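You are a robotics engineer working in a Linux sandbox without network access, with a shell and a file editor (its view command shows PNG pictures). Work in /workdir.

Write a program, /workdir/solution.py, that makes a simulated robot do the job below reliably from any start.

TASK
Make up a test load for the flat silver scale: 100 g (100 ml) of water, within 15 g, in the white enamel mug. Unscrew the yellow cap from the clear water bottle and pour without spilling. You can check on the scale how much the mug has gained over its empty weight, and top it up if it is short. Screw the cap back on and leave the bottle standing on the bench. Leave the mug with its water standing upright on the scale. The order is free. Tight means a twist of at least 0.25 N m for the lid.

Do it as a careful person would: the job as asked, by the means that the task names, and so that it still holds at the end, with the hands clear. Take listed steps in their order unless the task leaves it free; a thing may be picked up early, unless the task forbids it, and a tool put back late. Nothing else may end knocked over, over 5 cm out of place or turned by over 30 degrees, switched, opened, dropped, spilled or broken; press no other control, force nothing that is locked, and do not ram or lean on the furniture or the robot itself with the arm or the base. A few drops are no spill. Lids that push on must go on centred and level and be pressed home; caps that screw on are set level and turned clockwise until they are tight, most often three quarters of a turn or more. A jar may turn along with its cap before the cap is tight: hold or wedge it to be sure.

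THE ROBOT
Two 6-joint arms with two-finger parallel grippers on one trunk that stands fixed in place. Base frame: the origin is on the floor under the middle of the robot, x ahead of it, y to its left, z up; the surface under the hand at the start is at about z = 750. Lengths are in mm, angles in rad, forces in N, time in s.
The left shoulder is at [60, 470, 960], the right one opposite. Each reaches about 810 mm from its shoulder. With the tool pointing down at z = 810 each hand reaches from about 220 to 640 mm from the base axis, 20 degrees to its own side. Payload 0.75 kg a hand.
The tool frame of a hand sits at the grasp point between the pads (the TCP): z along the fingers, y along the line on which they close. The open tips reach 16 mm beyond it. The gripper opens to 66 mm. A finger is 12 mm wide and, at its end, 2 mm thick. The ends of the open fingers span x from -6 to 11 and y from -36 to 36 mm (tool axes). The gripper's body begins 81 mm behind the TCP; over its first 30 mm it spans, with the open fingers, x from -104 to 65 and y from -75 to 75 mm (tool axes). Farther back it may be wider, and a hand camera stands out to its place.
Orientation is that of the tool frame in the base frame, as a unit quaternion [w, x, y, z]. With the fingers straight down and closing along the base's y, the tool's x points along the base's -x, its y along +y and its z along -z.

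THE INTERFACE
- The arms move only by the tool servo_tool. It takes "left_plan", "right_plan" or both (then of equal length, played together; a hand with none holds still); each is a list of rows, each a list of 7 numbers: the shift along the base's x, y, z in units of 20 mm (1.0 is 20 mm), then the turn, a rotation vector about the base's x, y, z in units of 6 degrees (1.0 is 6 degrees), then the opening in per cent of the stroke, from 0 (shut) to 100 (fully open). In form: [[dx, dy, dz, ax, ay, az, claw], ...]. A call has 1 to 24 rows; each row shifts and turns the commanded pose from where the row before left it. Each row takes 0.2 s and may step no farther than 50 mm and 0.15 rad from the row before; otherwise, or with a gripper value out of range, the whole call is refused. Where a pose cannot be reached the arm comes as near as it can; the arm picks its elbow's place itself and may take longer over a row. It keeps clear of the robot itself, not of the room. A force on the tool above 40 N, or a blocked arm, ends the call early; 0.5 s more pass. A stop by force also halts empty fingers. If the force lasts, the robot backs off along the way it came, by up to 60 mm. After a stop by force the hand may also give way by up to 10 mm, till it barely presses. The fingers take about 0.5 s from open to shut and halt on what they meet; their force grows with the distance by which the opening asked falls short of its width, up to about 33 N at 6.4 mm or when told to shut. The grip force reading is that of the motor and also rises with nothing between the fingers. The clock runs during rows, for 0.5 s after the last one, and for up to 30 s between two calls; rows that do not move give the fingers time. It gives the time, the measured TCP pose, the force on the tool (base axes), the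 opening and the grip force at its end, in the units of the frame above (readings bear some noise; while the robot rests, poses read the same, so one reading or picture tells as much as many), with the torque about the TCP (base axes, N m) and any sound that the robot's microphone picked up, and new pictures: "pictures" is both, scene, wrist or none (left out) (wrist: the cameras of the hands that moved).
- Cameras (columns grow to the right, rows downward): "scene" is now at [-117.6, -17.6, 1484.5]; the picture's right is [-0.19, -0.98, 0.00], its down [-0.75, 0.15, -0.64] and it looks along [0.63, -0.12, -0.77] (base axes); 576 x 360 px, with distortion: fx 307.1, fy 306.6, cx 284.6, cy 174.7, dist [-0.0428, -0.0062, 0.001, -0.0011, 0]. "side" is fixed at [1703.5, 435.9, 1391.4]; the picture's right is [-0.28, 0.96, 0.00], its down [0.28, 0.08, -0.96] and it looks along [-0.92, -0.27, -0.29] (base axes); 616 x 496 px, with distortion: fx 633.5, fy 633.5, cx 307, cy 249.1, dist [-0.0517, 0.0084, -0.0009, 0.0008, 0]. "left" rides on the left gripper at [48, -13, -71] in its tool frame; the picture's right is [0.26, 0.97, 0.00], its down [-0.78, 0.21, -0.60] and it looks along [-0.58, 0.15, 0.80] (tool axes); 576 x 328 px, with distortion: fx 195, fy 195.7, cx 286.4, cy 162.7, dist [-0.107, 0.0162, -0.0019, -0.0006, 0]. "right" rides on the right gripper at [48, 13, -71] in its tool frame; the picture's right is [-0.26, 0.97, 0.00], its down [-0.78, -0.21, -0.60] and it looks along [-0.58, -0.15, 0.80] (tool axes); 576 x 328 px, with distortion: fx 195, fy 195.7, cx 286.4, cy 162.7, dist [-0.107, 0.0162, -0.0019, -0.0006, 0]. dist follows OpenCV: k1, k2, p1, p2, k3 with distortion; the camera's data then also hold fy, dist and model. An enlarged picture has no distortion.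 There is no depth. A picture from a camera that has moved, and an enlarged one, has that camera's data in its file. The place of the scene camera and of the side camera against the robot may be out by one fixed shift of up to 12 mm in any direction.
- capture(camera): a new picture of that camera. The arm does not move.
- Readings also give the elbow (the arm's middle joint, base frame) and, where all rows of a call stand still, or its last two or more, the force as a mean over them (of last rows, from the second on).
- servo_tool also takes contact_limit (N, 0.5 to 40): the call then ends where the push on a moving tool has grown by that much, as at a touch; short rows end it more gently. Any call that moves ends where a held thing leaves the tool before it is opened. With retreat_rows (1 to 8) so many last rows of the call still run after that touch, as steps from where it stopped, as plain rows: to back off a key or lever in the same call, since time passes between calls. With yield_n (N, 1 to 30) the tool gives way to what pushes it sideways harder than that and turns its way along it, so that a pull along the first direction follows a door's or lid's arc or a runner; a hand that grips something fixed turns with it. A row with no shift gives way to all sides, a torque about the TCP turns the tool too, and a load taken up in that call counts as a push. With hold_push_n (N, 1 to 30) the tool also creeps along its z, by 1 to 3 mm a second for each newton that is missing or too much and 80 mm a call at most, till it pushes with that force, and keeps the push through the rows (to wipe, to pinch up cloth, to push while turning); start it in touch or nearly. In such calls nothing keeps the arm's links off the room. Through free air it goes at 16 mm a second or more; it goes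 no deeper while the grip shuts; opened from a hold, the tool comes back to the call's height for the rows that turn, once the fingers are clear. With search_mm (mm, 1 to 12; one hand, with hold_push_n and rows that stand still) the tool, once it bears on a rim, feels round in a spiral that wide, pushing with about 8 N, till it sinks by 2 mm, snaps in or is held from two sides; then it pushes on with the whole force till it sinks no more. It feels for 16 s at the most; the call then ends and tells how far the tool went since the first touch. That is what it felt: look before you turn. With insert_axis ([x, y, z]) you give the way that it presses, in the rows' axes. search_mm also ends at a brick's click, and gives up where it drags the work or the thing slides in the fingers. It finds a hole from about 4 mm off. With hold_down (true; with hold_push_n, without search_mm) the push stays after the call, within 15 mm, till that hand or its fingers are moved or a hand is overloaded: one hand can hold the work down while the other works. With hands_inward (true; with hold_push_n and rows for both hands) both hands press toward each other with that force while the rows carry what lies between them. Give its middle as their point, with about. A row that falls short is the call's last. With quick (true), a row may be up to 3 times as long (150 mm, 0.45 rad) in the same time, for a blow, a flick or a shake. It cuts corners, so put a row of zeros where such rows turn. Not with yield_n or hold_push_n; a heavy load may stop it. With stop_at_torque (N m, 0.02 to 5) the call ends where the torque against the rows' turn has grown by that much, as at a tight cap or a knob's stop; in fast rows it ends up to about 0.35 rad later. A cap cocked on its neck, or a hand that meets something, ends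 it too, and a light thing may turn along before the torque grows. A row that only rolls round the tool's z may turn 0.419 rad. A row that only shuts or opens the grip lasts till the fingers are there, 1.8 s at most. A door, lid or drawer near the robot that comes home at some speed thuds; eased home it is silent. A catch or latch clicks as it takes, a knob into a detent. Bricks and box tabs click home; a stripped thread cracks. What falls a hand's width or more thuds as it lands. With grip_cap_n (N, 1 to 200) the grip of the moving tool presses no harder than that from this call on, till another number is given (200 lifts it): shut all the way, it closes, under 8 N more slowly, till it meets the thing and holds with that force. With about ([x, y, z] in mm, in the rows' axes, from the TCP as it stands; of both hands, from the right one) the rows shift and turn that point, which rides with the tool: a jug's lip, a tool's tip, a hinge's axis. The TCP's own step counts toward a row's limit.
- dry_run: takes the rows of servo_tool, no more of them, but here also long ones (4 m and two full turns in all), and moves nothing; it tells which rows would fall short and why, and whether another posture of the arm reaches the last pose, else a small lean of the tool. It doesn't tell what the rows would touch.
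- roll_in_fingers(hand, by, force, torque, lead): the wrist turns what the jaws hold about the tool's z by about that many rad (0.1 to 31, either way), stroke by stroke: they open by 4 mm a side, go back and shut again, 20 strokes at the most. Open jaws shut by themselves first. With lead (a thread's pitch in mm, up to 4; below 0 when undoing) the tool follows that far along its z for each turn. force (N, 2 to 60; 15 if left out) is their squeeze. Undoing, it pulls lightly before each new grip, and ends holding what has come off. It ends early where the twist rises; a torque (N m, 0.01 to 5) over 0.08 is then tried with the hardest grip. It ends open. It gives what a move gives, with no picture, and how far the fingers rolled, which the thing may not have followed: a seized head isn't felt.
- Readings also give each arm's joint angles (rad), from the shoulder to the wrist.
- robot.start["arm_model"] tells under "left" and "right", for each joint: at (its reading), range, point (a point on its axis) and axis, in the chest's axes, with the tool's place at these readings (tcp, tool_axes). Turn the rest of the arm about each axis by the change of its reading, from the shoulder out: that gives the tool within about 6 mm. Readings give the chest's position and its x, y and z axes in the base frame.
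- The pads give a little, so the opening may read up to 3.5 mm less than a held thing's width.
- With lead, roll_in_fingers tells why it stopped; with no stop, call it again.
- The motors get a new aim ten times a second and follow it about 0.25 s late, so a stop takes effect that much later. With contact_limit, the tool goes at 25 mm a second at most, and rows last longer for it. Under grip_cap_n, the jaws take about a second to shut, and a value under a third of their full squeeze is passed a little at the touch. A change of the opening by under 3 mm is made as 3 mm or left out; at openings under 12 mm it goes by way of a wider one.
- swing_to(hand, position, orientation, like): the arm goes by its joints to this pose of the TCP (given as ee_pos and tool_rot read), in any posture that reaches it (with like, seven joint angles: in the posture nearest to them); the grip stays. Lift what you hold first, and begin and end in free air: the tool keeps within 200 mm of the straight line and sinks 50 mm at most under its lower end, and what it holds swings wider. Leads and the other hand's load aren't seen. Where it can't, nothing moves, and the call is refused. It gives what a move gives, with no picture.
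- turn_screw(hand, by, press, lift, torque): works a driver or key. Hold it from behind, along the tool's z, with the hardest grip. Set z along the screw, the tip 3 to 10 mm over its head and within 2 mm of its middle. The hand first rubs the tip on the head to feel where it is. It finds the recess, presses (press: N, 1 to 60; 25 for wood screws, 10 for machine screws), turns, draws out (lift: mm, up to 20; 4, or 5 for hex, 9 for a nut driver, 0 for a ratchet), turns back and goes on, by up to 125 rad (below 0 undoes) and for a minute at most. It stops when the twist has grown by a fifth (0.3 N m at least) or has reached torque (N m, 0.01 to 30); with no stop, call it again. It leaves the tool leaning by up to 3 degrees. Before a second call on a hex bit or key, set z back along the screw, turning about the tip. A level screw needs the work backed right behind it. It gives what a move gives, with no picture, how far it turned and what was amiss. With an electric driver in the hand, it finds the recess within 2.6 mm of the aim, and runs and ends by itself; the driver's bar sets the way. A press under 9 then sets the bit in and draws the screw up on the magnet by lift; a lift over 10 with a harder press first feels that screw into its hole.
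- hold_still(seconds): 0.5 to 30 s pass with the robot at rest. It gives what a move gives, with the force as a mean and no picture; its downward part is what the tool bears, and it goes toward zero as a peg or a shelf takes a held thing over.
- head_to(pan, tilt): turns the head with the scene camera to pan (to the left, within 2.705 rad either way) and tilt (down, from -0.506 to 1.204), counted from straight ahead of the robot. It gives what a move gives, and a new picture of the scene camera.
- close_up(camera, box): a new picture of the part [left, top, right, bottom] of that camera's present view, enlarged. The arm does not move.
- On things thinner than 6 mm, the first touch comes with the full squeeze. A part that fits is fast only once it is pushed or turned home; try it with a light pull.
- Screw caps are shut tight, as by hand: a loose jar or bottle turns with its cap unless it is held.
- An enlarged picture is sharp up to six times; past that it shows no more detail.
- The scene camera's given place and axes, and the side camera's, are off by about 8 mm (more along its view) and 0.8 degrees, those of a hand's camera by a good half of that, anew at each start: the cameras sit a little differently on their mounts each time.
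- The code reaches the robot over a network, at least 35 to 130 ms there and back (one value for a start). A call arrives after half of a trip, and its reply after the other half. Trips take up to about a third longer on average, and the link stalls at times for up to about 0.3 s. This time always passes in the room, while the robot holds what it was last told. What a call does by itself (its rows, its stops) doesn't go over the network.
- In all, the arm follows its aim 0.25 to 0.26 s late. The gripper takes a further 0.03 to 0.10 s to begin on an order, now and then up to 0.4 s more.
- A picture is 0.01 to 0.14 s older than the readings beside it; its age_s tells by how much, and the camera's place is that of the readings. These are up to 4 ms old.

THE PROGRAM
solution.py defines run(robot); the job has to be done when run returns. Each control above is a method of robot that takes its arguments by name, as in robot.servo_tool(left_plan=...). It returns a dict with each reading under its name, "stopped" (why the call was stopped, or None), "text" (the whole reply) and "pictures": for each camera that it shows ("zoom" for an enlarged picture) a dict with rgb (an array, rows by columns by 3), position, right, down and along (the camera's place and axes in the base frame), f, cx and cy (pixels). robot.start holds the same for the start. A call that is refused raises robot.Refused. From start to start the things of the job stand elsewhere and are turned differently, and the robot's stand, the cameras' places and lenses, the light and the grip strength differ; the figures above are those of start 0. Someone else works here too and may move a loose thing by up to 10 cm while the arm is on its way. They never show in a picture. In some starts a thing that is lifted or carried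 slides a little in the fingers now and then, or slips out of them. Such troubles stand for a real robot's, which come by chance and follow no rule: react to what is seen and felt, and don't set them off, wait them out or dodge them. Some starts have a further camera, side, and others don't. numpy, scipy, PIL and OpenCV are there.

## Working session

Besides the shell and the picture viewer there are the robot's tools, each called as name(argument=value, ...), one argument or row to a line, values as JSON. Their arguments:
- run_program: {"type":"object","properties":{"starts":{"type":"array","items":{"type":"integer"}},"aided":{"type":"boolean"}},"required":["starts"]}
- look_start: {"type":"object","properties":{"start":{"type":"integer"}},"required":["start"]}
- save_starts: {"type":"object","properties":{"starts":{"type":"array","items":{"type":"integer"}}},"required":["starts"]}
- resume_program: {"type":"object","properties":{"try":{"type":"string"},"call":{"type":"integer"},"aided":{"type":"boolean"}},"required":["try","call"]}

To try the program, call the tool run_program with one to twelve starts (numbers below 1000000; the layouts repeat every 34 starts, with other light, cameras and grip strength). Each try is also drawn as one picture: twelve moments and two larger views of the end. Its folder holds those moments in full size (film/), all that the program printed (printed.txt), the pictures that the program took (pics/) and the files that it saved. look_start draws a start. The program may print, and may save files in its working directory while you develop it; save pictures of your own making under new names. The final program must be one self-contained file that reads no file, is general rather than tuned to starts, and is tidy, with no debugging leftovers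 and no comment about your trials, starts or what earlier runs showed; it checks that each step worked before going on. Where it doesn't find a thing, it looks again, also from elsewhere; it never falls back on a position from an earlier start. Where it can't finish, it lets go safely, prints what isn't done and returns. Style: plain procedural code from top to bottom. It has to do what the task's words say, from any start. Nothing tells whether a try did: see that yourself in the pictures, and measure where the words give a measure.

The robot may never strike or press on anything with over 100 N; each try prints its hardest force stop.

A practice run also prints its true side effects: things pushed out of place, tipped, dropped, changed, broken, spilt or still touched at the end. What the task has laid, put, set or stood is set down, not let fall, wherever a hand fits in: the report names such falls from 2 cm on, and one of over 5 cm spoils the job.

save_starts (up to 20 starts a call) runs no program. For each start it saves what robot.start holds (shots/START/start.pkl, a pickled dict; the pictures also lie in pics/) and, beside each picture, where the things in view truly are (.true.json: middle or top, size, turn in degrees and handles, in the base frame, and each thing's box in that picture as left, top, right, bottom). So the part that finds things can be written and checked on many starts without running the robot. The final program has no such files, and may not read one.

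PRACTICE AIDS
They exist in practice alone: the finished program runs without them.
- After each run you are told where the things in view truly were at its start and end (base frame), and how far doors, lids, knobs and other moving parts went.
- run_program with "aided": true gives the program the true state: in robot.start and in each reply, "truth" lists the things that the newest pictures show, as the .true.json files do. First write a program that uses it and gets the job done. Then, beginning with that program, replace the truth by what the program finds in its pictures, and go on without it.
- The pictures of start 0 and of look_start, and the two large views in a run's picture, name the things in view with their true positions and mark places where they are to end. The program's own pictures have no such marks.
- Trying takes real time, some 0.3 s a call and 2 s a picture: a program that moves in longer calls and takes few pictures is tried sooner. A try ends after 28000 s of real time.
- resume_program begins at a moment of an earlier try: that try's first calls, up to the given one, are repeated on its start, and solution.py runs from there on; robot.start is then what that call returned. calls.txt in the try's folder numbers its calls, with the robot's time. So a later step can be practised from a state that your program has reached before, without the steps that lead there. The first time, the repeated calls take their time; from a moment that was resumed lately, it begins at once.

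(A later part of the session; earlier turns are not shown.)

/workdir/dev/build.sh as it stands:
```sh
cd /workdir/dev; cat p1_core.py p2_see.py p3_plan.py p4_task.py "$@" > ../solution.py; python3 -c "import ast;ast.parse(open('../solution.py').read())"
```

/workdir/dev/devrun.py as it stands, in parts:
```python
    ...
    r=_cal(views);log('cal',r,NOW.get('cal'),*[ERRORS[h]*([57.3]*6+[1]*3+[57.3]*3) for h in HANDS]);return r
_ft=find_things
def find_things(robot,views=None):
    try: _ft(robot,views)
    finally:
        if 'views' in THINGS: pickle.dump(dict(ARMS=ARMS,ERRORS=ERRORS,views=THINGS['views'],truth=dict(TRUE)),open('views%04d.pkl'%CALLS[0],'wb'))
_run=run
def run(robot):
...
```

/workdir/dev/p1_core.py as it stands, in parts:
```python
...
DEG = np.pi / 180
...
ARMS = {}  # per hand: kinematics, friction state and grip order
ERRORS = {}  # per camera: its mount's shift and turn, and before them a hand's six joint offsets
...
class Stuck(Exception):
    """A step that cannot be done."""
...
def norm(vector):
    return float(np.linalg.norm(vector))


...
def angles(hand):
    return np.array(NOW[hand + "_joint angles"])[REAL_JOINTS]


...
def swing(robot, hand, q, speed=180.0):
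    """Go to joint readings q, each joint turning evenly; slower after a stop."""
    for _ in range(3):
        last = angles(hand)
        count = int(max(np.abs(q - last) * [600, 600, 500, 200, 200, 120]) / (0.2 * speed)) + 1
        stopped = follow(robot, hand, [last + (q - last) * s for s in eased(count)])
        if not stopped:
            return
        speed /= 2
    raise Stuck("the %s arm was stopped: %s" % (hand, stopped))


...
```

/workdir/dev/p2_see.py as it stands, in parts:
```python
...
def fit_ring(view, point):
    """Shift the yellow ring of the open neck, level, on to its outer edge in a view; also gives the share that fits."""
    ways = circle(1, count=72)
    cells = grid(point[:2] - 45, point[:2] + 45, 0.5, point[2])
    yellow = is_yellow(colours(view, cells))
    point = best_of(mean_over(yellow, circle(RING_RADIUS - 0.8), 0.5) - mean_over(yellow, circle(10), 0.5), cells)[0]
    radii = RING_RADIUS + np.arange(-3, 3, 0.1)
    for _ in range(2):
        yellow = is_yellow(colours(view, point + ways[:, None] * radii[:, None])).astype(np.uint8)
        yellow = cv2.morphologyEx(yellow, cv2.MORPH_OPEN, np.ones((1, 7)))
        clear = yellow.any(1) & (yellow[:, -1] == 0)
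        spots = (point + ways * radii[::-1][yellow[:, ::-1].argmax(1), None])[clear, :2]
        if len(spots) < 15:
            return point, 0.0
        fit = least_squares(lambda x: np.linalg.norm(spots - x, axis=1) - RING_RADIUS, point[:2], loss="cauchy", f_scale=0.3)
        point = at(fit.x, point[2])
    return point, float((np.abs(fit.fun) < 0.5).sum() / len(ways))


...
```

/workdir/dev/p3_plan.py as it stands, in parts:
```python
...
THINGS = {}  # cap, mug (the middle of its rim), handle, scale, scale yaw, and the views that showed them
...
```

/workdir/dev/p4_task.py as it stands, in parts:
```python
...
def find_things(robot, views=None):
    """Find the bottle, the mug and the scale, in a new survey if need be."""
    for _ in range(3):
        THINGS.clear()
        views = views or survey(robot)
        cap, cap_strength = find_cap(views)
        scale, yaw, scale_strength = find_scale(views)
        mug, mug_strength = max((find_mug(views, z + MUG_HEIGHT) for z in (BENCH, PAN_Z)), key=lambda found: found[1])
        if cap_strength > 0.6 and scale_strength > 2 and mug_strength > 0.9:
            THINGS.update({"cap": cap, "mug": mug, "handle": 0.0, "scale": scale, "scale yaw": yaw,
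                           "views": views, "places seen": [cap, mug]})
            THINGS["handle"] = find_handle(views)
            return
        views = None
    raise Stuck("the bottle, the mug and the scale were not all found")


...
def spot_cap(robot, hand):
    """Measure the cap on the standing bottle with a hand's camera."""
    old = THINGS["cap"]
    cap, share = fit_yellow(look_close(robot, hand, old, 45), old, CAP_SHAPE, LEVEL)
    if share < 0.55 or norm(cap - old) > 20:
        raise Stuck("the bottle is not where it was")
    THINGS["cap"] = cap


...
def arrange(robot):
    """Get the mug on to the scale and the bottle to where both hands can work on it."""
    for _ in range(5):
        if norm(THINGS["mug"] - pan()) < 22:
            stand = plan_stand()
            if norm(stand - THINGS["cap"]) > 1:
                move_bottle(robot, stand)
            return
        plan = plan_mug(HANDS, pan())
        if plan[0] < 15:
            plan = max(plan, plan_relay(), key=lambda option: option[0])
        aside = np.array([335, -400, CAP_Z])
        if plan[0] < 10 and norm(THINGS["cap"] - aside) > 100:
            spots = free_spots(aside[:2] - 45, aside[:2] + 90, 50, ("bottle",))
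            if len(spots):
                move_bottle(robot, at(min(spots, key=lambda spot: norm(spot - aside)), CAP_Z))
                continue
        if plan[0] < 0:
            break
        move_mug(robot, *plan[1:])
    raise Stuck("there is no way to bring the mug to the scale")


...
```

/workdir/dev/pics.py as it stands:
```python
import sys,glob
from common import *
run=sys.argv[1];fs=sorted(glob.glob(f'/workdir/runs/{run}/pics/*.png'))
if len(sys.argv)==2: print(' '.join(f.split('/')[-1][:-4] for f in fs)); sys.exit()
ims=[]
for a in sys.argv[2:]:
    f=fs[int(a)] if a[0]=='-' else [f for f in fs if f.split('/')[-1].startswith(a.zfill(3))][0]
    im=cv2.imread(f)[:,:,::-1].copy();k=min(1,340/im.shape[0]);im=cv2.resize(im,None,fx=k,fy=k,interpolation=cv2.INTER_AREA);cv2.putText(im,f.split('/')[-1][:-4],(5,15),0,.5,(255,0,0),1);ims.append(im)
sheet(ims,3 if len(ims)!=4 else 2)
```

```bash
cd /workdir/runs; head -90 019_start0/log.txt | cut -c1-230; echo; cat 019_start3/log.txt | cut -c1-230 | head -40
```

```text
   0    0     TRUTH bottle [ 396 -175  856] y-65 t0 | mug [335 -19 790] y63 t0 | lid [ 396 -175  960] y-65 t0 | scale [383 250 759] y-90 t0
   0    0  > calibrate_arms 
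   0    0   > park  right
   1    2   > park  left
   2    6   > survey 
  18   28    > park  left
  35   54    > park  right
  37   56   = survey  -> .. 
  37   56   cal True (np.float64(0.19628502481593968), array([ 577,  723,  770,  522,  596,  691,  982,  543,  798,  690,  384,  679,  769, 1027, 1369])) [-1.5 -0.1 -0.1  1.3  2.2  2.6 -1.9 -1.3  4.4  0.3 -0.1  0. ] [ 1.   0.1 -0.
  37   56  = calibrate_arms  -> .. 
  37   56  = find_cap .. -> ([ 400.5 -168.6  960. ] 1.90) 
  37   56  = find_scale .. -> ([380. 254. 768.] 0.00 4.49) 
  37   56  = find_mug ([331.  -27.5 828. ] 1.72)
  37   56  = find_mug ([317.5 -27.5 846. ] 0.75)
  37   56  = find_handle .. -> 1.05 
  37   56  > arrange 
  37   56   = plan_mug (left right) [398. 254. 846.] -> (31.90 left ([293.7 -44.4 816.5] [tilt25]) ([372.5 221.9 834.5] [tilt25])) 
  37   56   > move_mug  left ([293.7 -44.4 816.5] [tilt25]) ([372.5 221.9 834.5] [tilt25])
  44   94     = fit_rim .. [329.5 -26.  828. ] -> ([329.9 -26.6 828. ] 0.90) 
  44   94    = spot_mug  left -> [-1.1  0.9  0. ] 
  46   96     = fit_rim .. [329.9 -26.6 828. ] -> ([329.8 -25.7 828. ] 0.81) 
  46   96    = spot_mug  left -> [-0.1  0.9  0. ] 
  48   99    = take_hold  left mug 1 10 -> None @[292.2 -43.8 816.7] w3.7 F[-5. 12.  4.] T0.04
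  49   99       TRUTH mug [329 -18 790] y68 t0
  60  113    = set_down  left [372.5 221.9 834.5] [tilt25] -> None @[372.8 220.  837.6] w3.3 F[-4.  1. 22.] T0.19
  61  113       TRUTH mug [397 259 809] y93 t2
  62  115    = release  left 36 -> None @[370.6 224.  827.1] w36.6 F[-0.  1.  6.] T0.04
  63  115       TRUTH mug [398 258 808] y93 t0
  65  117     = fit_rim .. [396.5 249.5 846. ] -> ([397.7 249.1 846. ] 0.72) 
  65  117    = spot_mug  left -> [-0.3 -4.9  0. ] 
  65  117    > park  left
  66  119   = plan_stand  -> [335. -75. 960.] 
  66  119   > move_bottle  [335. -75. 960.]
  66  119    = plan_bottle [335. -75. 960.] -> (38.69 0.26) 
  66  119    > take_cap  0.26 0
  72  125     = fit_yellow right [ 401.  -167.8  960. ] 1.00 [0.5 0.9 0. ]
  74  126     = fit_yellow right [ 400.9 -167.6  960. ] 0.98 [-0.1  0.2  0. ]
  82  134       reach right [ 400.9 -167.6  964. ] calls 8 miss [-0.2  0.2  0.9] F [6. 4. 5.]
  83  135     = take_hold  right cap 26 35 -> None @[ 400.4 -167.9  964.2] w30.0 F[4. 2. 2.] T-0.05
  95  147    = set_down  right [335. -75. 964.] [tilt15] -> None @[335.7 -73.5 964.1] w30.0 F[ 4.  3. 14.] T-0.02
  96  147       TRUTH bottle [333 -80 857] y-51 t1 | lid [332 -79 960] y-51 t1
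  97  148    = release  right 56 -> None @[334.  -75.9 953.3] w55.9 F[3. 3. 4.] T0.06
  98  148       TRUTH lid [333 -81 960] y-51 t0
 100  150    = fit_yellow right [335.7 -74.5 960. ] 1.00 [0.7 0.5 0. ]
 100  150    > park  right
 101  153  > hold_bottle 
 108  164   = fit_yellow left [336.  -76.7 960. ] 0.58 [ 0.3 -2.1  0. ]
 111  165   = fit_yellow left [336.2 -76.4 960. ] 0.48 [0.2 0.3 0. ]
 111  165  ! hold_bottle Stuck the bottle is not where it was
 111  165  > clear_hands 
 112  167   = release  right 66 -> None @[ 319.5 -397.9 1071.6] w65.9 F[2. 2. 2.] T-0.02
 113  167   > park  right
 115  169   = release  left 66 -> None @[321.4 -22.2 849.2] w65.9 F[-4.  5.  7.] T0.01
 118  173   > park  left
 119  177  > survey 
 134  198   > park  left
 150  221   > park  right
 152  223  = survey  -> .. 
 152  223  = find_cap .. -> ([335.1 -75.3 960. ] 2.27) 
 152  223  = find_scale .. -> ([380. 254. 768.] 0.00 4.32) 
 152  223  = find_mug ([412. 259. 828.] 0.45)
 152  223  = find_mug ([397.  248.5 846. ] 1.49)
 152  223  = find_handle .. -> 0.70 
 152  223  > arrange 
 152  223   = plan_stand  -> [335.1 -75.3 960. ] 
 152  223  > hold_bottle 
 159  244   = fit_yellow left [336.1 -76.4 960. ] 0.50 [ 1. -1.  0.]
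 159  244  ! hold_bottle Stuck the bottle is not where it was
 159  244  > clear_hands 
 160  245   = release  right 66 -> None @[ 313.5 -402.  1060.4] w65.9 F[5. 1. 0.] T0.01
 161  245   > park  right
 163  247   = release  left 66 -> None @[316.   -6.2 849.9] w65.9 F[  2.  -6. -12.] T0.11
 166  251   > park  left
 167  251       TEXT left hand out of reach, approached as far as the arm can: row 11 (row 11: the arm can't take that pose from this posture; short by 29.0 mm and 0.122 rad)
 167  254  > survey 
 183  278   > park  left
 197  299   > park  right
 199  302  = survey  -> .. 
 199  302  = find_cap .. -> ([335.2 -75.3 960. ] 2.17) 
 199  302  = find_scale .. -> ([380. 254. 768.] 0.00 4.32) 
 199  302  = find_mug ([410.5 259.  828. ] 0.44)
 199  302  = find_mug ([397.  248.5 846. ] 1.36)
 199  302  = find_handle .. -> 0.52 
 199  302  > arrange 
 199  302   = plan_stand  -> [335.2 -75.3 960. ] 
 199  302  > hold_bottle 
 204  321   = fit_yellow left [336.  -76.2 960. ] 0.54 [ 0.8 -0.9  0. ]
 204  321  ! hold_bottle Stuck the bottle is not where it was
 204  321  > clear_hands 
 205  322   = release  right 66 -> None @[ 317.3 -401.4 1068.4] w65.9 F[5. 2. 0.] T0.03

   0    0     TRUTH bottle [ 683 -209  856] y-74 t0 | mug [483  44 790] y-173 t0 | lid [ 683 -209  960] y-74 t0
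   0    0  > calibrate_arms 
   0    0   > park  right
   1    2   > park  left
   2    5   > survey 
   4    6       TRUTH scale [574 200 759] y-90 t0
  18   27    > park  left
  35   51    > park  right
  37   53   = survey  -> .. 
  37   53   cal True (np.float64(0.1949830548469959), array([631, 604, 566, 564, 604, 625, 825, 556, 651, 708, 511, 689, 579, 955, 912])) [-0.3 -0.  -0.1  1.8 -2.6 -0.3 -1.   2.6 -3.   0.   0.2 -0. ] [-0.5  0.4 -0.5 -0.1 -1.6 -5. 
  37   53  = calibrate_arms  -> .. 
  37   53  = find_cap .. -> ([ 691.8 -213.   960. ] 0.48) 
  37   53  = find_scale .. -> ([584. 196. 768.] -0.03 4.06) 
  37   53  = find_mug ([508.  43. 828.] 2.07)
  37   53  = find_mug ([506.5  25.  846. ] 0.90)
  37   53  > survey 
  52  103   > park  left
  68  126   > park  right
  70  128  = survey  -> .. 
  70  128  = find_cap .. -> ([ 691.6 -213.3  960. ] 0.40) 
  70  128  = find_scale .. -> ([584. 196. 768.] 0.00 4.13) 
  70  128  = find_mug ([508.  43. 828.] 2.15)
  70  128  = find_mug ([506.5  25.  846. ] 0.88)
  70  128  > survey 
  83  155   > park  left
  97  175   > park  right
  99  178  = survey  -> .. 
  99  178  = find_cap .. -> ([ 691.9 -213.   960. ] 0.46) 
  99  178  = find_scale .. -> ([584. 196. 768.] 0.00 4.16) 
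  99  178  = find_mug ([508.  43. 828.] 2.02)
  99  178  = find_mug ([506.5  25.  846. ] 0.86)
  99  178  Traceback (most recent call last):
  File "solution.py", line 1389, in run
    try: (globals().get('resume') or _run)(Spy(robot))
         ~~~~~~~~~~~~~~~~~~~~~~~~~~~~~~~~~^^^^^^^^^^^^
  File "solution.py", line 1283, in run
    find_things(robot, calibrate_arms(robot))
    ~~~~~~~~~~~^^^^^^^^^^^^^^^^^^^^^^^^^^^^^^
  File "solution.py", line 1383, in find_things
    try: _ft(robot,views)
```

```bash
cd /workdir/runs; stat -c '%y %n' 019_start*/log.txt 019_start*/views*.pkl 019_start*/film.png | sort; grep -n "TEXT\|STOP" 019_start*/log.txt | cut -c1-200; ls 019_start3/pics | head -50 | tr '\n' ' '; cd ../dev; python3 pics.py 019_start3 1 2 3 4 5 6 7 8 9 10 11 12 13 14 15
```

```text
1970-01-01 00:00:00.000000000 +0000 019_start0/film.png
1970-01-01 00:00:00.000000000 +0000 019_start3/film.png
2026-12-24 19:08:47.790666340 +0000 019_start0/views0037.pkl
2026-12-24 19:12:36.810656055 +0000 019_start3/log.txt
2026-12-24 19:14:24.818651205 +0000 019_start0/views0152.pkl
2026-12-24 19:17:02.606644119 +0000 019_start0/views0199.pkl
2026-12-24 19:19:52.254636500 +0000 019_start0/views0247.pkl
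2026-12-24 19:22:21.702629789 +0000 019_start0/views0297.pkl
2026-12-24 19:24:19.778624486 +0000 019_start0/log.txt
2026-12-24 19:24:19.786624486 +0000 019_start0/views0343.pkl
019_start0/log.txt:74: 167  251       TEXT left hand out of reach, approached as far as the arm can: row 11 (row 11: the arm can't take that pose from this posture; short by 29.0 mm and 0.122 rad)
019_start0/log.txt:113: 262  407       TEXT left hand out of reach, approached as far as the arm can: row 10 (row 10: the arm can't take that pose from this posture; short by 30.0 mm and 0.122 rad)
000_left.json 000_left.png 000_right.json 000_right.png 000_scene.json 000_scene.png 000_side.json 000_side.png 005_left.json 005_left.png 007_left.json 007_left.png 011_left.json 011_left.png 013_left.json 013_left.png 017_left.json 017_left.png 019_left.json 019_left.png 022_left.json 022_left.png 025_right.json 025_right.png 028_right.json 028_right.png 031_right.json 031_right.png 034_right.json 034_right.png 038_right.json 038_right.png 040_right.json 040_right.png 043_right.json 043_right.png 045_scene.json 045_scene.png 048_left.json 048_left.png 050_left.json 050_left.png 053_left.json 053_left.png 055_left.json 055_left.png 059_left.json 059_left.png 061_left.json 061_left.png Traceback (most recent call last):
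  File "/workdir/dev/pics.py", line 7, in <module>
    f=fs[int(a)] if a[0]=='-' else [f for f in fs if f.split('/')[-1].startswith(a.zfill(3))][0]
                                   ~~~~~~~~~~~~~~~~~~~~~~~~~~~~~~~~~~~~~~~~~~~~~~~~~~~~~~~~~~^^^
IndexError: list index out of range
```

```bash
cd /workdir/dev; python3 pics.py 019_start3 11 22 25 28 31 34 38 40 43 45 17 19
```

```text
(no output)
```

View /workdir/dev/sheet.png

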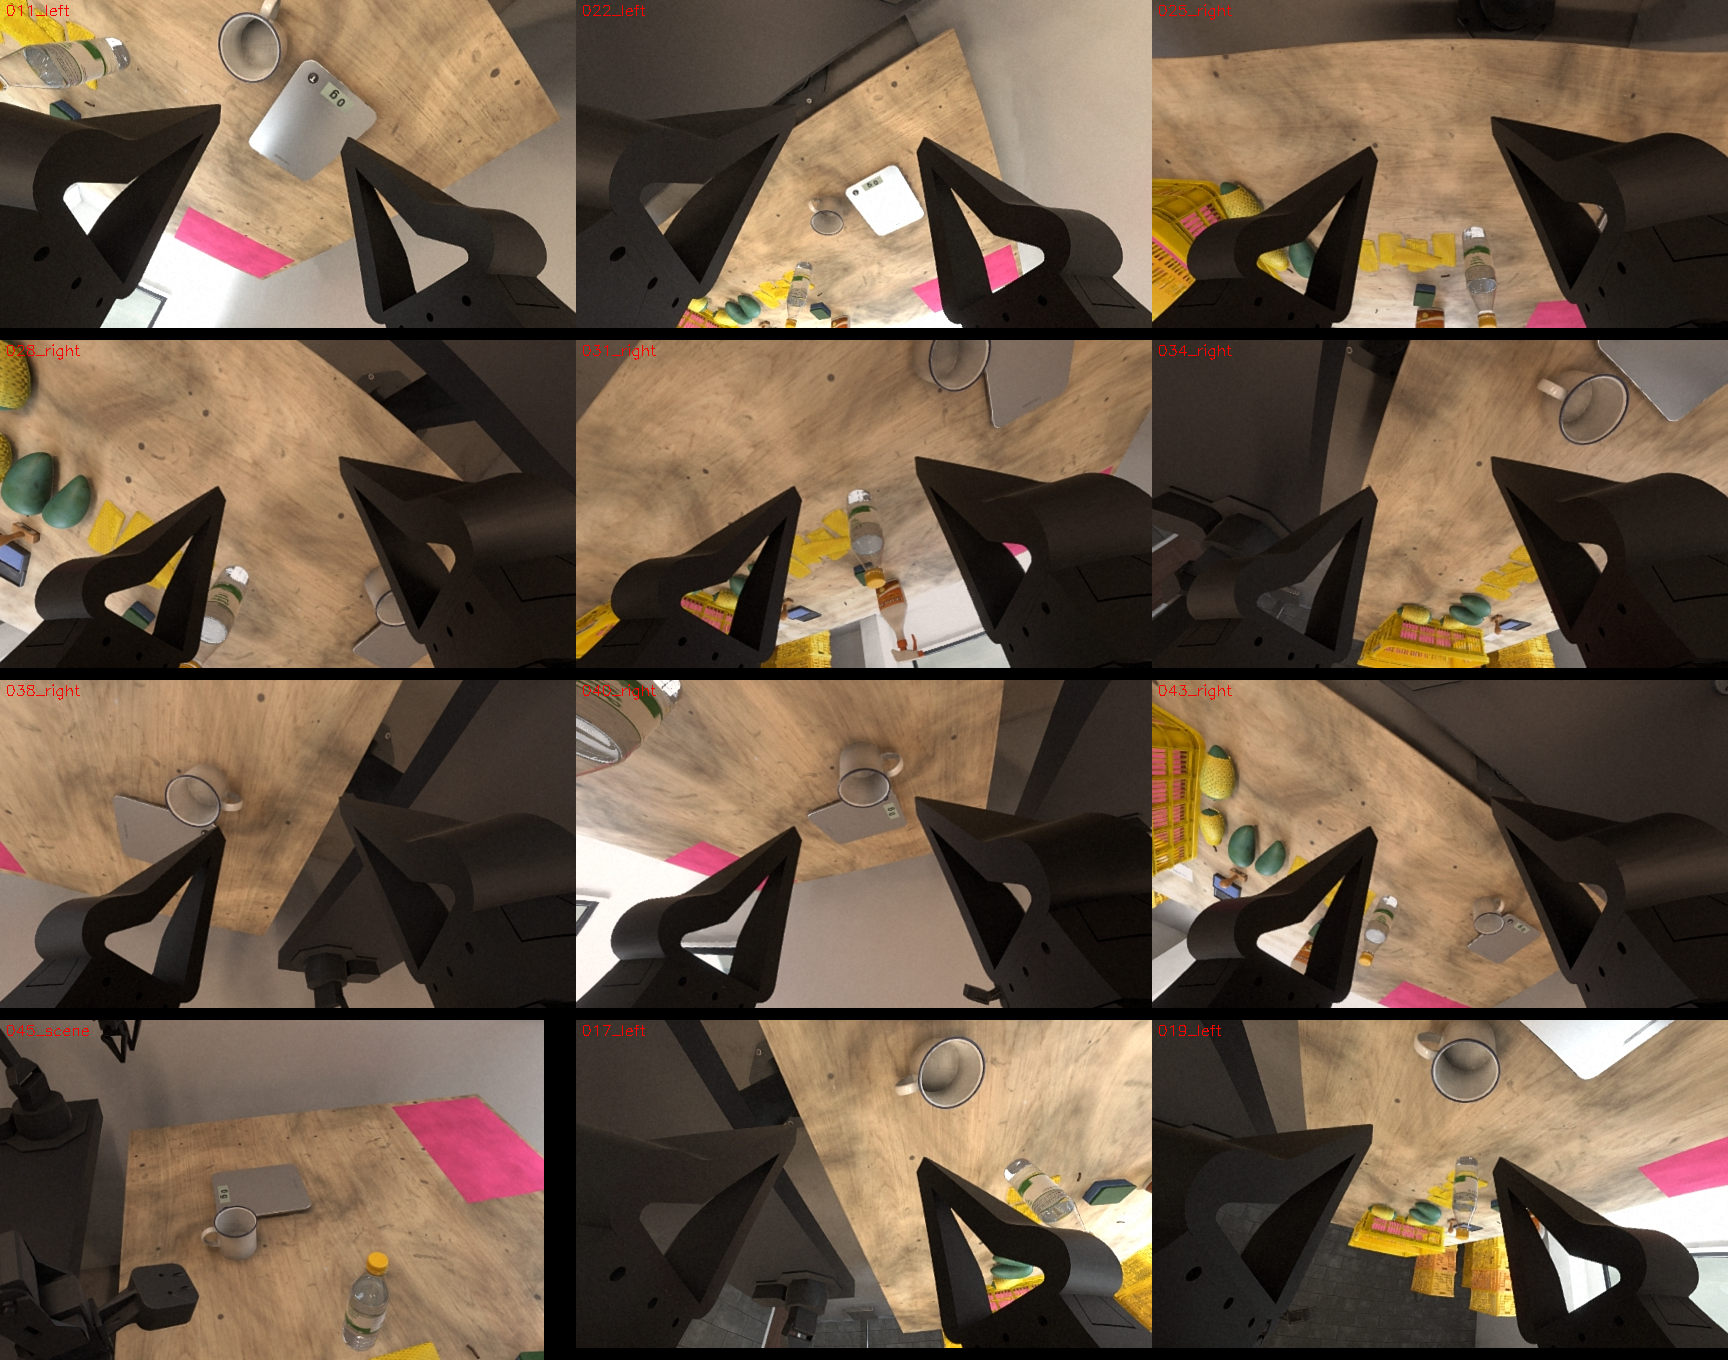

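```bash
cd /workdir/dev; python3 - <<'E'
s=open('p4_task.py').read()
s=s.replace("cap_strength > 0.6","cap_strength > 0.25")
s=s.replace('''    if share < 0.55 or norm(cap - old) > 20:''','''    if share < (0.5 if hand == "right" else 0.3) or norm(cap - old) > 20:''')
s=s.replace('''    for _ in range(5):
        try:
            arrange''','''    for _ in range(2):
        try:
            arrange''')
open('p4_task.py','w').write(s)
s=open('p1_core.py').read()
s=s.replace('''        if not stopped:
            return
        speed /= 2
    raise Stuck("the %s arm was stopped: %s" % (hand, stopped))''','''        if not stopped and np.abs(q - angles(hand)).max() < 20 * DEG:
            return
        speed /= 2
    raise Stuck("the %s arm did not get round: %s" % (hand, stopped))''')
open('p1_core.py','w').write(s)
s=open('devrun.py').read()
s=s.replace('''_ft=find_things
def find_things(robot,views=None):
    try: _ft(robot,views)
    finally:
        if 'views' in THINGS: pickle.dump(dict(ARMS=ARMS,ERRORS=ERRORS,views=THINGS['views'],truth=dict(TRUE)),open('views%04d.pkl'%CALLS[0],'wb'))
''','''_fc=find_cap
def find_cap(views):
    pickle.dump(dict(ARMS=ARMS,ERRORS=ERRORS,views=views,truth=dict(TRUE)),open('views%04d.pkl'%CALLS[0],'wb'))
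    return _fc(views)
''')
open('devrun.py','w').write(s)
E
sh build.sh devrun.py
```

```text
(no output)
```

run_program(
  starts=[0,3,4,10,26,18],
  aided=true,
)

```text
start 0: the program ran to its end; ended at 333 s after 273 calls; force stops 0; side effects: bottle is still touched; picture: runs/020_start0/film.png
truly, at the start (base frame, mm): water bottle middle [396.0, -175.0, 856.0], turned -65.0 degrees; enamel mug middle [335.0, -19.0, 790.0], turned 63.0 degrees; fruit scale pan top [401.0, 250.0, 768.0], turned -90.0 degrees; lid middle [396.0, -175.0, 960.0], turned -65.0 degrees; fruit scale tare button middle [297.0, 195.0, 769.0], slid to -0.0 (shut 0.0, open 2.0); fruit scale middle [383.0, 250.0, 759.0], turned -90.0 degrees
truly, at the end (base frame, mm): water bottle middle [328.0, -92.0, 857.0], turned -32.0 degrees; enamel mug middle [396.0, 259.0, 808.0], turned 93.0 degrees; fruit scale pan top [401.0, 250.0, 768.0], turned -90.0 degrees; lid middle [327.0, -93.0, 960.0], turned 16.0 degrees; fruit scale tare button middle [297.0, 195.0, 769.0], slid to -0.0 (shut 0.0, open 2.0); fruit scale middle [383.0, 250.0, 759.0], turned -90.0 degrees; foam sleeve middle [690.0, -234.0, 758.0], its own corners [[626.0, -210.0, 759.0], [630.0, -268.0, 760.0], [754.0, -259.0, 757.0], [750.0, -201.0, 760.0]], 100% lying open; foam sleeve middle [710.0, -310.0, 770.0], its own corners [[660.0, -356.0, 773.0], [713.0, -378.0, 775.0], [761.0, -264.0, 766.0], [708.0, -241.0, 771.0]], 100% lying open
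truly, parts that move: fruit scale tare button slides from 0 (shut) to 2 (open) mm: -0 at the start, -0 to -0 on the way, -0 at the end
Trouble: the right hand cannot reach [329. -81. 964.]
ere, axes), (p, R), eased(count))))
                               ~~~~~^^^^^^^^^^^^^^^^^^^^^^^^^^^^^^^^^^^^^^^^^^^^^^^^^^^^^^
  File "solution.py", line 199, in trace
    raise Stuck("the %s hand cannot reach %s" % (hand, np.round(p)))
<run_path>.Stuck: the right hand cannot reach [327. -87. 959.]

start 3: the program ran to its end; ended at 212 s after 123 calls; force stops 0; side effects: none; picture: runs/020_start3/film.png
truly, at the start (base frame, mm): water bottle middle [683.0, -209.0, 856.0], turned -74.0 degrees; enamel mug middle [483.0, 44.0, 790.0], turned -173.0 degrees; fruit scale pan top [592.0, 200.0, 768.0], turned -90.0 degrees; lid middle [683.0, -209.0, 960.0], turned -74.0 degrees; fruit scale tare button middle [488.0, 145.0, 769.0], slid to -0.0 (shut 0.0, open 2.0)
truly, at the end (base frame, mm): water bottle middle [683.0, -209.0, 856.0], turned -74.0 degrees; enamel mug middle [393.0, 32.0, 790.0], turned -174.0 degrees; fruit scale pan top [592.0, 200.0, 768.0], turned -90.0 degrees; lid middle [683.0, -209.0, 960.0], turned -74.0 degrees; fruit scale tare button middle [488.0, 145.0, 769.0], slid to -0.0 (shut 0.0, open 2.0)
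truly, parts that move: fruit scale tare button slides from 0 (shut) to 2 (open) mm: -0 at the start, -0 to -0 on the way, -0 at the end; left packing bench drawer slides from 0 (shut) to 885 (open) mm: 0 at the start, 0 to 0 on the way, 0 at the end
Trouble: the mug is not where it was
Trouble: the left hand cannot reach [424.  85. 857.]

start 4: the program ran to its end; ended at 362 s after 243 calls; force stops 0; side effects: bottle is still touched; picture: runs/020_start4/film.png
truly, at the start (base frame, mm): water bottle middle [475.0, -374.0, 856.0], turned 91.0 degrees; enamel mug middle [284.0, -148.0, 790.0], turned 168.0 degrees; fruit scale pan top [398.0, 69.0, 768.0], turned -90.0 degrees; lid middle [475.0, -374.0, 960.0], turned 91.0 degrees
truly, at the end (base frame, mm): water bottle middle [332.0, -143.0, 857.0], turned 129.0 degrees; enamel mug middle [403.0, 82.0, 808.0], turned -167.0 degrees; fruit scale pan top [398.0, 69.0, 768.0], turned -90.0 degrees; lid middle [332.0, -143.0, 961.0], turned 167.0 degrees; fruit scale tare button middle [294.0, 14.0, 769.0], slid to -0.0 (shut 0.0, open 2.0); fruit scale middle [380.0, 69.0, 759.0], turned -90.0 degrees; foam sleeve middle [640.0, -234.0, 758.0], its own corners [[576.0, -210.0, 759.0], [580.0, -268.0, 760.0], [704.0, -259.0, 757.0], [700.0, -201.0, 760.0]], 100% lying open; foam sleeve middle [660.0, -310.0, 770.0], its own corners [[610.0, -356.0, 773.0], [663.0, -378.0, 775.0], [711.0, -264.0, 766.0], [658.0, -241.0, 771.0]], 100% lying open; foam sleeve middle [665.0, -311.0, 757.0], its own corners [[604.0, -279.0, 760.0], [601.0, -337.0, 756.0], [726.0, -342.0, 760.0], [729.0, -284.0, 757.0]], 100% lying open; foam sleeve middle [645.0, -387.0, 758.0], its own corners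 [[588.0, -348.0, 757.0], [579.0, -405.0, 761.0], [702.0, -426.0, 758.0], [711.0, -368.0, 759.0]], 100% lying open
truly, parts that move: fruit scale tare button slides from 0 (shut) to 2 (open) mm: -0 at the start, -0 to -0 on the way, -0 at the end
Trouble: the bottle is not where it was
Trouble: the right hand cannot reach [ 334. -140.  960.]
, axes), (p, R), eased(count))))
                               ~~~~~^^^^^^^^^^^^^^^^^^^^^^^^^^^^^^^^^^^^^^^^^^^^^^^^^^^^^^
  File "solution.py", line 199, in trace
    raise Stuck("the %s hand cannot reach %s" % (hand, np.round(p)))
<run_path>.Stuck: the right hand cannot reach [ 331. -143.  957.]

start 10: the program ran to its end; ended at 188 s after 102 calls; force stops 0; side effects: none; picture: runs/020_start10/film.png
truly, at the start (base frame, mm): water bottle middle [599.0, -255.0, 856.0], turned -13.0 degrees; enamel mug middle [615.0, -132.0, 790.0], turned 121.0 degrees; fruit scale pan top [498.0, 88.0, 768.0], turned -90.0 degrees; fruit scale tare button middle [394.0, 33.0, 769.0], slid to -0.0 (shut 0.0, open 2.0); fruit scale middle [480.0, 88.0, 759.0], turned -90.0 degrees; lid middle [599.0, -255.0, 960.0], turned -13.0 degrees
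truly, at the end (base frame, mm): water bottle middle [599.0, -255.0, 856.0], turned -13.0 degrees; enamel mug middle [615.0, -132.0, 790.0], turned 121.0 degrees; fruit scale pan top [498.0, 88.0, 768.0], turned -90.0 degrees; lid middle [599.0, -255.0, 960.0], turned -13.0 degrees
truly, parts that move: fruit scale tare button slides from 0 (shut) to 2 (open) mm: -0 at the start, -0 to -0 on the way, -0 at the end
line 1283, in run
    find_things(robot, calibrate_arms(robot))
    ~~~~~~~~~~~^^^^^^^^^^^^^^^^^^^^^^^^^^^^^^
  File "solution.py", line 929, in find_things
    raise Stuck("the bottle, the mug and the scale were not all found")
<run_path>.Stuck: the bottle, the mug and the scale were not all found

start 26: the program ran to its end; ended at 348 s after 295 calls; force stops 0; side effects: bottle is still touched; picture: runs/020_start26/film.png
truly, at the start (base frame, mm): water bottle middle [357.0, -118.0, 856.0], turned 67.0 degrees; enamel mug middle [571.0, 199.0, 790.0], turned -99.0 degrees; fruit scale pan top [448.0, 372.0, 768.0], turned -90.0 degrees; lid middle [357.0, -118.0, 960.0], turned 67.0 degrees; fruit scale tare button middle [344.0, 317.0, 769.0], slid to -0.0 (shut 0.0, open 2.0); fruit scale middle [430.0, 372.0, 759.0], turned -90.0 degrees
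truly, at the end (base frame, mm): water bottle middle [336.0, -85.0, 857.0], turned 88.0 degrees; enamel mug middle [452.0, 359.0, 808.0], turned -84.0 degrees; fruit scale pan top [448.0, 372.0, 768.0], turned -90.0 degrees; lid middle [336.0, -85.0, 960.0], turned 127.0 degrees; foam sleeve middle [690.0, -284.0, 758.0], its own corners [[626.0, -260.0, 759.0], [630.0, -318.0, 760.0], [754.0, -309.0, 757.0], [750.0, -251.0, 760.0]], 100% lying open; fruit scale tare button middle [344.0, 317.0, 769.0], slid to -0.0 (shut 0.0, open 2.0)
truly, parts that move: fruit scale tare button slides from 0 (shut) to 2 (open) mm: -0 at the start, -0 to -0 on the way, -0 at the end
Trouble: the right hand cannot reach [337. -84. 954.]
ere, axes), (p, R), eased(count))))
                               ~~~~~^^^^^^^^^^^^^^^^^^^^^^^^^^^^^^^^^^^^^^^^^^^^^^^^^^^^^^
  File "solution.py", line 199, in trace
    raise Stuck("the %s hand cannot reach %s" % (hand, np.round(p)))
<run_path>.Stuck: the right hand cannot reach [336. -88. 951.]

start 18: the program ran to its end; ended at 467 s after 382 calls; force stops 0; side effects: none; picture: runs/020_start18/film.png
truly, at the start (base frame, mm): water bottle middle [369.0, -135.0, 856.0], turned -98.0 degrees; enamel mug middle [299.0, 97.0, 790.0], turned -56.0 degrees; fruit scale pan top [346.0, 300.0, 768.0], turned -90.0 degrees; lid middle [369.0, -135.0, 960.0], turned -98.0 degrees; fruit scale tare button middle [242.0, 245.0, 769.0], slid to -0.0 (shut 0.0, open 2.0); fruit scale middle [328.0, 300.0, 759.0], turned -90.0 degrees
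truly, at the end (base frame, mm): water bottle middle [330.0, -77.0, 856.0], turned -90.0 degrees; enamel mug middle [356.0, 288.0, 808.0], turned -37.0 degrees; fruit scale pan top [346.0, 300.0, 768.0], turned -90.0 degrees; fruit scale middle [328.0, 300.0, 759.0], turned -90.0 degrees; fruit scale tare button middle [242.0, 245.0, 769.0], slid to -0.0 (shut 0.0, open 2.0); lid middle [330.0, -77.0, 960.0], turned -47.0 degrees
truly, parts that move: fruit scale tare button slides from 0 (shut) to 2 (open) mm: -0 at the start, -0 to -0 on the way, -0 at the end; left packing bench drawer slides from 0 (shut) to 885 (open) mm: 0 at the start, 0 to 0 on the way, 0 at the end
Trouble: the mug is not where it was
Trouble: the right hand cannot reach [329. -74. 965.]
```

```bash
cd /workdir/runs; stat -c '%y %n' 020_start*/log.txt | sort; sed -n '/> hold_bottle/,$p' 020_start0/log.txt | grep -v "^  File\|^    [a-z~^]" | cut -c1-200 | head -190
```

```text
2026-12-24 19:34:41.914596546 +0000 020_start10/log.txt
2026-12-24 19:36:58.718590403 +0000 020_start3/log.txt
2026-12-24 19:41:57.642576978 +0000 020_start4/log.txt
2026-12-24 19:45:52.594566427 +0000 020_start0/log.txt
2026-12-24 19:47:25.094562273 +0000 020_start26/log.txt
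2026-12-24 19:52:08.422549549 +0000 020_start18/log.txt
  99  151  > hold_bottle 
 106  161   = fit_yellow left [334.3 -75.5 960. ] 0.56 [ 1.8 -2.7  0. ]
 109  163   = fit_yellow left [334.3 -75.3 960. ] 0.48 [0.  0.1 0. ]
 117  171     reach left [333.8 -73.4 850. ] calls 5 miss [-0.4  0.2 -0.7] F [  4.  -5. -12.]
 118  172   = take_hold  left bottle 50 64 -> None @[333.8 -73.6 850.4] w58.8 F[ 2. -4. -5.] T0.02
 119  172      TRUTH bottle [330 -86 857] y-35 t0 | lid [330 -87 960] y-35 t0
 119  172  > unscrew 
 119  172   > take_cap  0 2.76
 124  180    = fit_yellow right [332.6 -81.8 960. ] 1.00 [-1.7 -6.5  0. ]
 126  181    = fit_yellow right [332.9 -81.7 960. ] 1.00 [0.2 0.1 0. ]
 131  186    = take_hold  right cap 26 35 -> None @[333.  -82.4 962.9] w30.3 F[3. 4. 0.] T0.00
 132  186       TRUTH lid [331 -86 962] y-35 t0
 134  196   = twist  -5.52 -> None @[333.8 -80.9 969.8] w30.3 F[6. 9. 3.] T-0.02
 136  199  > pour 
 136  199   = plan_pour  -> -0.35 
 136  199   > park  right
 143  217   > fill_mug  -0.35
 146  223        TRUTH bottle [444 346 979] y23 t0 | lid [235  72 954] y155 t63
 146  223     = fit_rim .. [394.4 252.5 846. ] -> ([394.5 252.2 846. ] 0.64) 
 146  223    = spot_mug  right -> [-1.4  1.1  0. ] 
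 149  225         TRUTH lid [237  73 954] y151 t45
 149  225     = read_scale  -> 140 
 151  227         TRUTH lid [237  74 956] y151 t45
 151  227     = read_scale  -> 140 
 151  227    = weigh  -> 140 
 152  230    > run_water  -0.35 30 140 239
 154  231         TRUTH bottle [438 328 900] y18 t33
 154  231     = read_scale  -> 140 
 156  232         TRUTH bottle [438 328 896] y17 t36 | lid [237  74 958] y151 t45
 156  232     = read_scale  -> 140 
 158  233         TRUTH bottle [440 331 893] y15 t39
 158  233     = read_scale  -> 140 
 160  234         TRUTH bottle [441 334 888] y14 t42
 160  234     = read_scale  -> 140 
 162  235         TRUTH bottle [442 338 885] y13 t45
 162  235     = read_scale  -> 140 
 164  237         TRUTH bottle [443 341 881] y12 t48
 164  237     = read_scale  -> 140 
 166  238         TRUTH bottle [445 345 876] y10 t51
 166  238     = read_scale  -> 140 
 168  239         TRUTH bottle [445 345 873] y8 t54 | lid [237  75 960] y151 t46
 168  239     = read_scale  -> 140 
 170  240         TRUTH bottle [445 349 870] y7 t56
 170  240     = read_scale  -> 140 
 172  241         TRUTH bottle [447 349 868] y6 t57
 172  241     = read_scale  -> 140 
 174  242         TRUTH bottle [447 350 865] y5 t58
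 174  242     = read_scale  -> 140 
 176  243         TRUTH bottle [447 350 865] y4 t60
 176  243     = read_scale  -> 140 
 178  244         TRUTH bottle [448 352 867] y3 t62
 178  244     = read_scale  -> 140 
 180  245         TRUTH bottle [448 352 864] y2 t63
 180  245     = read_scale  -> 140 
 182  246         TRUTH bottle [449 354 865] y1 t64
 182  246     = read_scale  -> 140 
 184  247         TRUTH bottle [448 353 867] y0 t66
 184  247     = read_scale  -> 140 
 186  248         TRUTH bottle [449 354 871] y-1 t67
 186  248     = read_scale  -> 140 
 188  249         TRUTH bottle [449 354 874] y-3 t69
 188  249     = read_scale  -> 140 
 190  250         TRUTH bottle [449 355 872] y-4 t71
 190  250     = read_scale  -> 140 
 192  251         TRUTH bottle [449 356 875] y-5 t72 | lid [237  76 962] y151 t46
 192  251     = read_scale  -> 140 
 194  252     = read_scale  -> 140 
 196  253         TRUTH bottle [449 356 878] y-8 t75
 196  253     = read_scale  -> 140 
 198  254     = read_scale  -> 140 
 200  254         TRUTH bottle [449 358 879] y-10 t78
 200  254     = read_scale  -> 140 
 202  255         TRUTH bottle [449 358 880] y-12 t80
 202  255     = read_scale  -> 142 
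 204  256         TRUTH bottle [450 357 885] y-13 t80
 204  256     = read_scale  -> 152 
 206  257     = read_scale  -> 161 
 208  258         TRUTH bottle [450 357 883] y-14 t81
 208  258     = read_scale  -> 167 
 210  259         TRUTH bottle [449 357 881] y-15 t83
 210  259     = read_scale  -> 179 
 212  260         TRUTH bottle [450 357 883] y-15 t83
 212  260     = read_scale  -> 193 
 214  261     = read_scale  -> 202 
 216  262     = read_scale  -> 208 
 218  263     = read_scale  -> 213 
 220  264         TRUTH bottle [449 356 883] y-17 t85
 220  264     = read_scale  -> 218 
 222  265     = read_scale  -> 234 
 223  266    = run_water  -> 84.50 
 224  266         TRUTH bottle [450 358 878] y-6 t74
 224  266     = read_scale  -> 241 
 226  268     = read_scale  -> 241 
 226  268    = weigh  -> 241 
 228  274   > park  right
 236  291   = set_down  left [333.8 -73.6 850.4] [tilt90] -> None @[334.6 -74.2 856.9] w58.5 F[ 2. -1.  3.] T-0.18
 237  291      TRUTH bottle [331 -86 857] y-32 t3 | lid [ 311 -406 1069] y91 t4
 238  293   = release  left 66 -> None @[335.1 -73.9 854. ] w65.9 F[-0. -1.  5.] T-0.01
 239  293      TRUTH bottle [331 -91 856] y-32 t0
 239  293  > screw_on 
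 241  300   > spot_ring  [tilt0]
 244  302       TRUTH lid [ 302 -102  997] y-73 t3
 244  302    = fit_ring .. [332.9 -81.7 950. ] -> ([333.5 -86.1 950. ] 0.67) 
 247  306   = take_hold  left bottle 50 64 -> None @[335.6 -83.9 851.2] w58.5 F[ 4. -5.  4.] T0.03
 248  306    > spot_ring  [tilt0]
 250  306        TRUTH lid [ 303 -107  998] y-73 t3
 250  306     = fit_ring .. [333.5 -86.1 950. ] -> ([332.1 -86.  950. ] 0.53) 
 251  306    = fit_yellow right [ 307.3 -102.4 1000.4] 0.90 [3.  0.  3.6]
 260  315      reach right [329.1 -86.1 979.8] calls 7 miss [ 0.2  0.1 -0.6] F [4. 7. 5.]
 264  318   = seat_cap  [tilt0] -> True @[330.6 -86.6 967.3] w30.0 F[10. 11. 22.] T0.06
 266  326    = twist  4.36 -> None @[330.8 -87.4 964.1] w30.0 F[ -6. -13.   7.] T0.26
 267  327    = twist  0.10 -> None @[331.3 -88.3 963.2] w30.0 F[-0. -4. 14.] T0.37
 268  328    = twist  0.10 -> None @[330.8 -88.  963.2] w30.0 F[ 0. -4. 14.] T0.49
 269  329    = twist  0.10 -> None @[331.2 -88.3 963.2] w30.0 F[ 0. -4. 15.] T0.56
 269  329   = tighten  -> (-4.65 True) @[331.2 -88.3 963.2] w30.0 F[ 0. -4. 15.] T0.56
 270  329       TEXT right hand out of reach, approached as far as the arm can: row 9 (row 9: joint 6 at its end (1 is at the shoulder); short by 1.0 mm and 0.14 rad)
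 271  331       TEXT right hand out of reach, approached as far as the arm can: row 1 (row 1: joint 6 at its end (1 is at the shoulder); short by 1.0 mm and 0.14 rad)
 271  332   = twist  4.65 -> None @[329.3 -81.1 962.8] w27.4 F[ 9. 14. 18.] T0.53
 271  332     reach right [329.3 -81.1 997.8] calls 0 miss [  0.   0. -35.] F [ 9. 14. 18.]
 271  332  ! screw_on Stuck the right hand cannot reach [329. -81. 964.]
 271  332  > clear_hands 
 272  333   = release  right 46 -> None @[327.4 -86.4 953.1] w46.2 F[3. 4. 6.] T0.06
 273  333      TRUTH bottle [328 -92 857] y-32 t1 | lid [327 -93 960] y16 t1
 273  333     reach right [ 326.8  -87.8 1023.1] calls 0 miss [  0.7   1.4 -70. ] F [3. 4. 6.]
 273  333  ! clear_hands Stuck the right hand cannot reach [327. -87. 959.]
 273  333  Traceback (most recent call last):
           ~^^^^^^^^
         ~~~~~~^^^^^^^^^^^^^^^^^^^^
                               ~~~~~^^^^^^^^^^^^^^^^^^^^^^^^^^^^^^^^^^^^^^^^^^^^^^^^^^^^^^
<run_path>.Stuck: the right hand cannot reach [329. -81. 964.]

During handling of the above exception, another exception occurred:

Traceback (most recent call last):
<run_path>.Stuck: the right hand cannot reach [327. -87. 959.]
```

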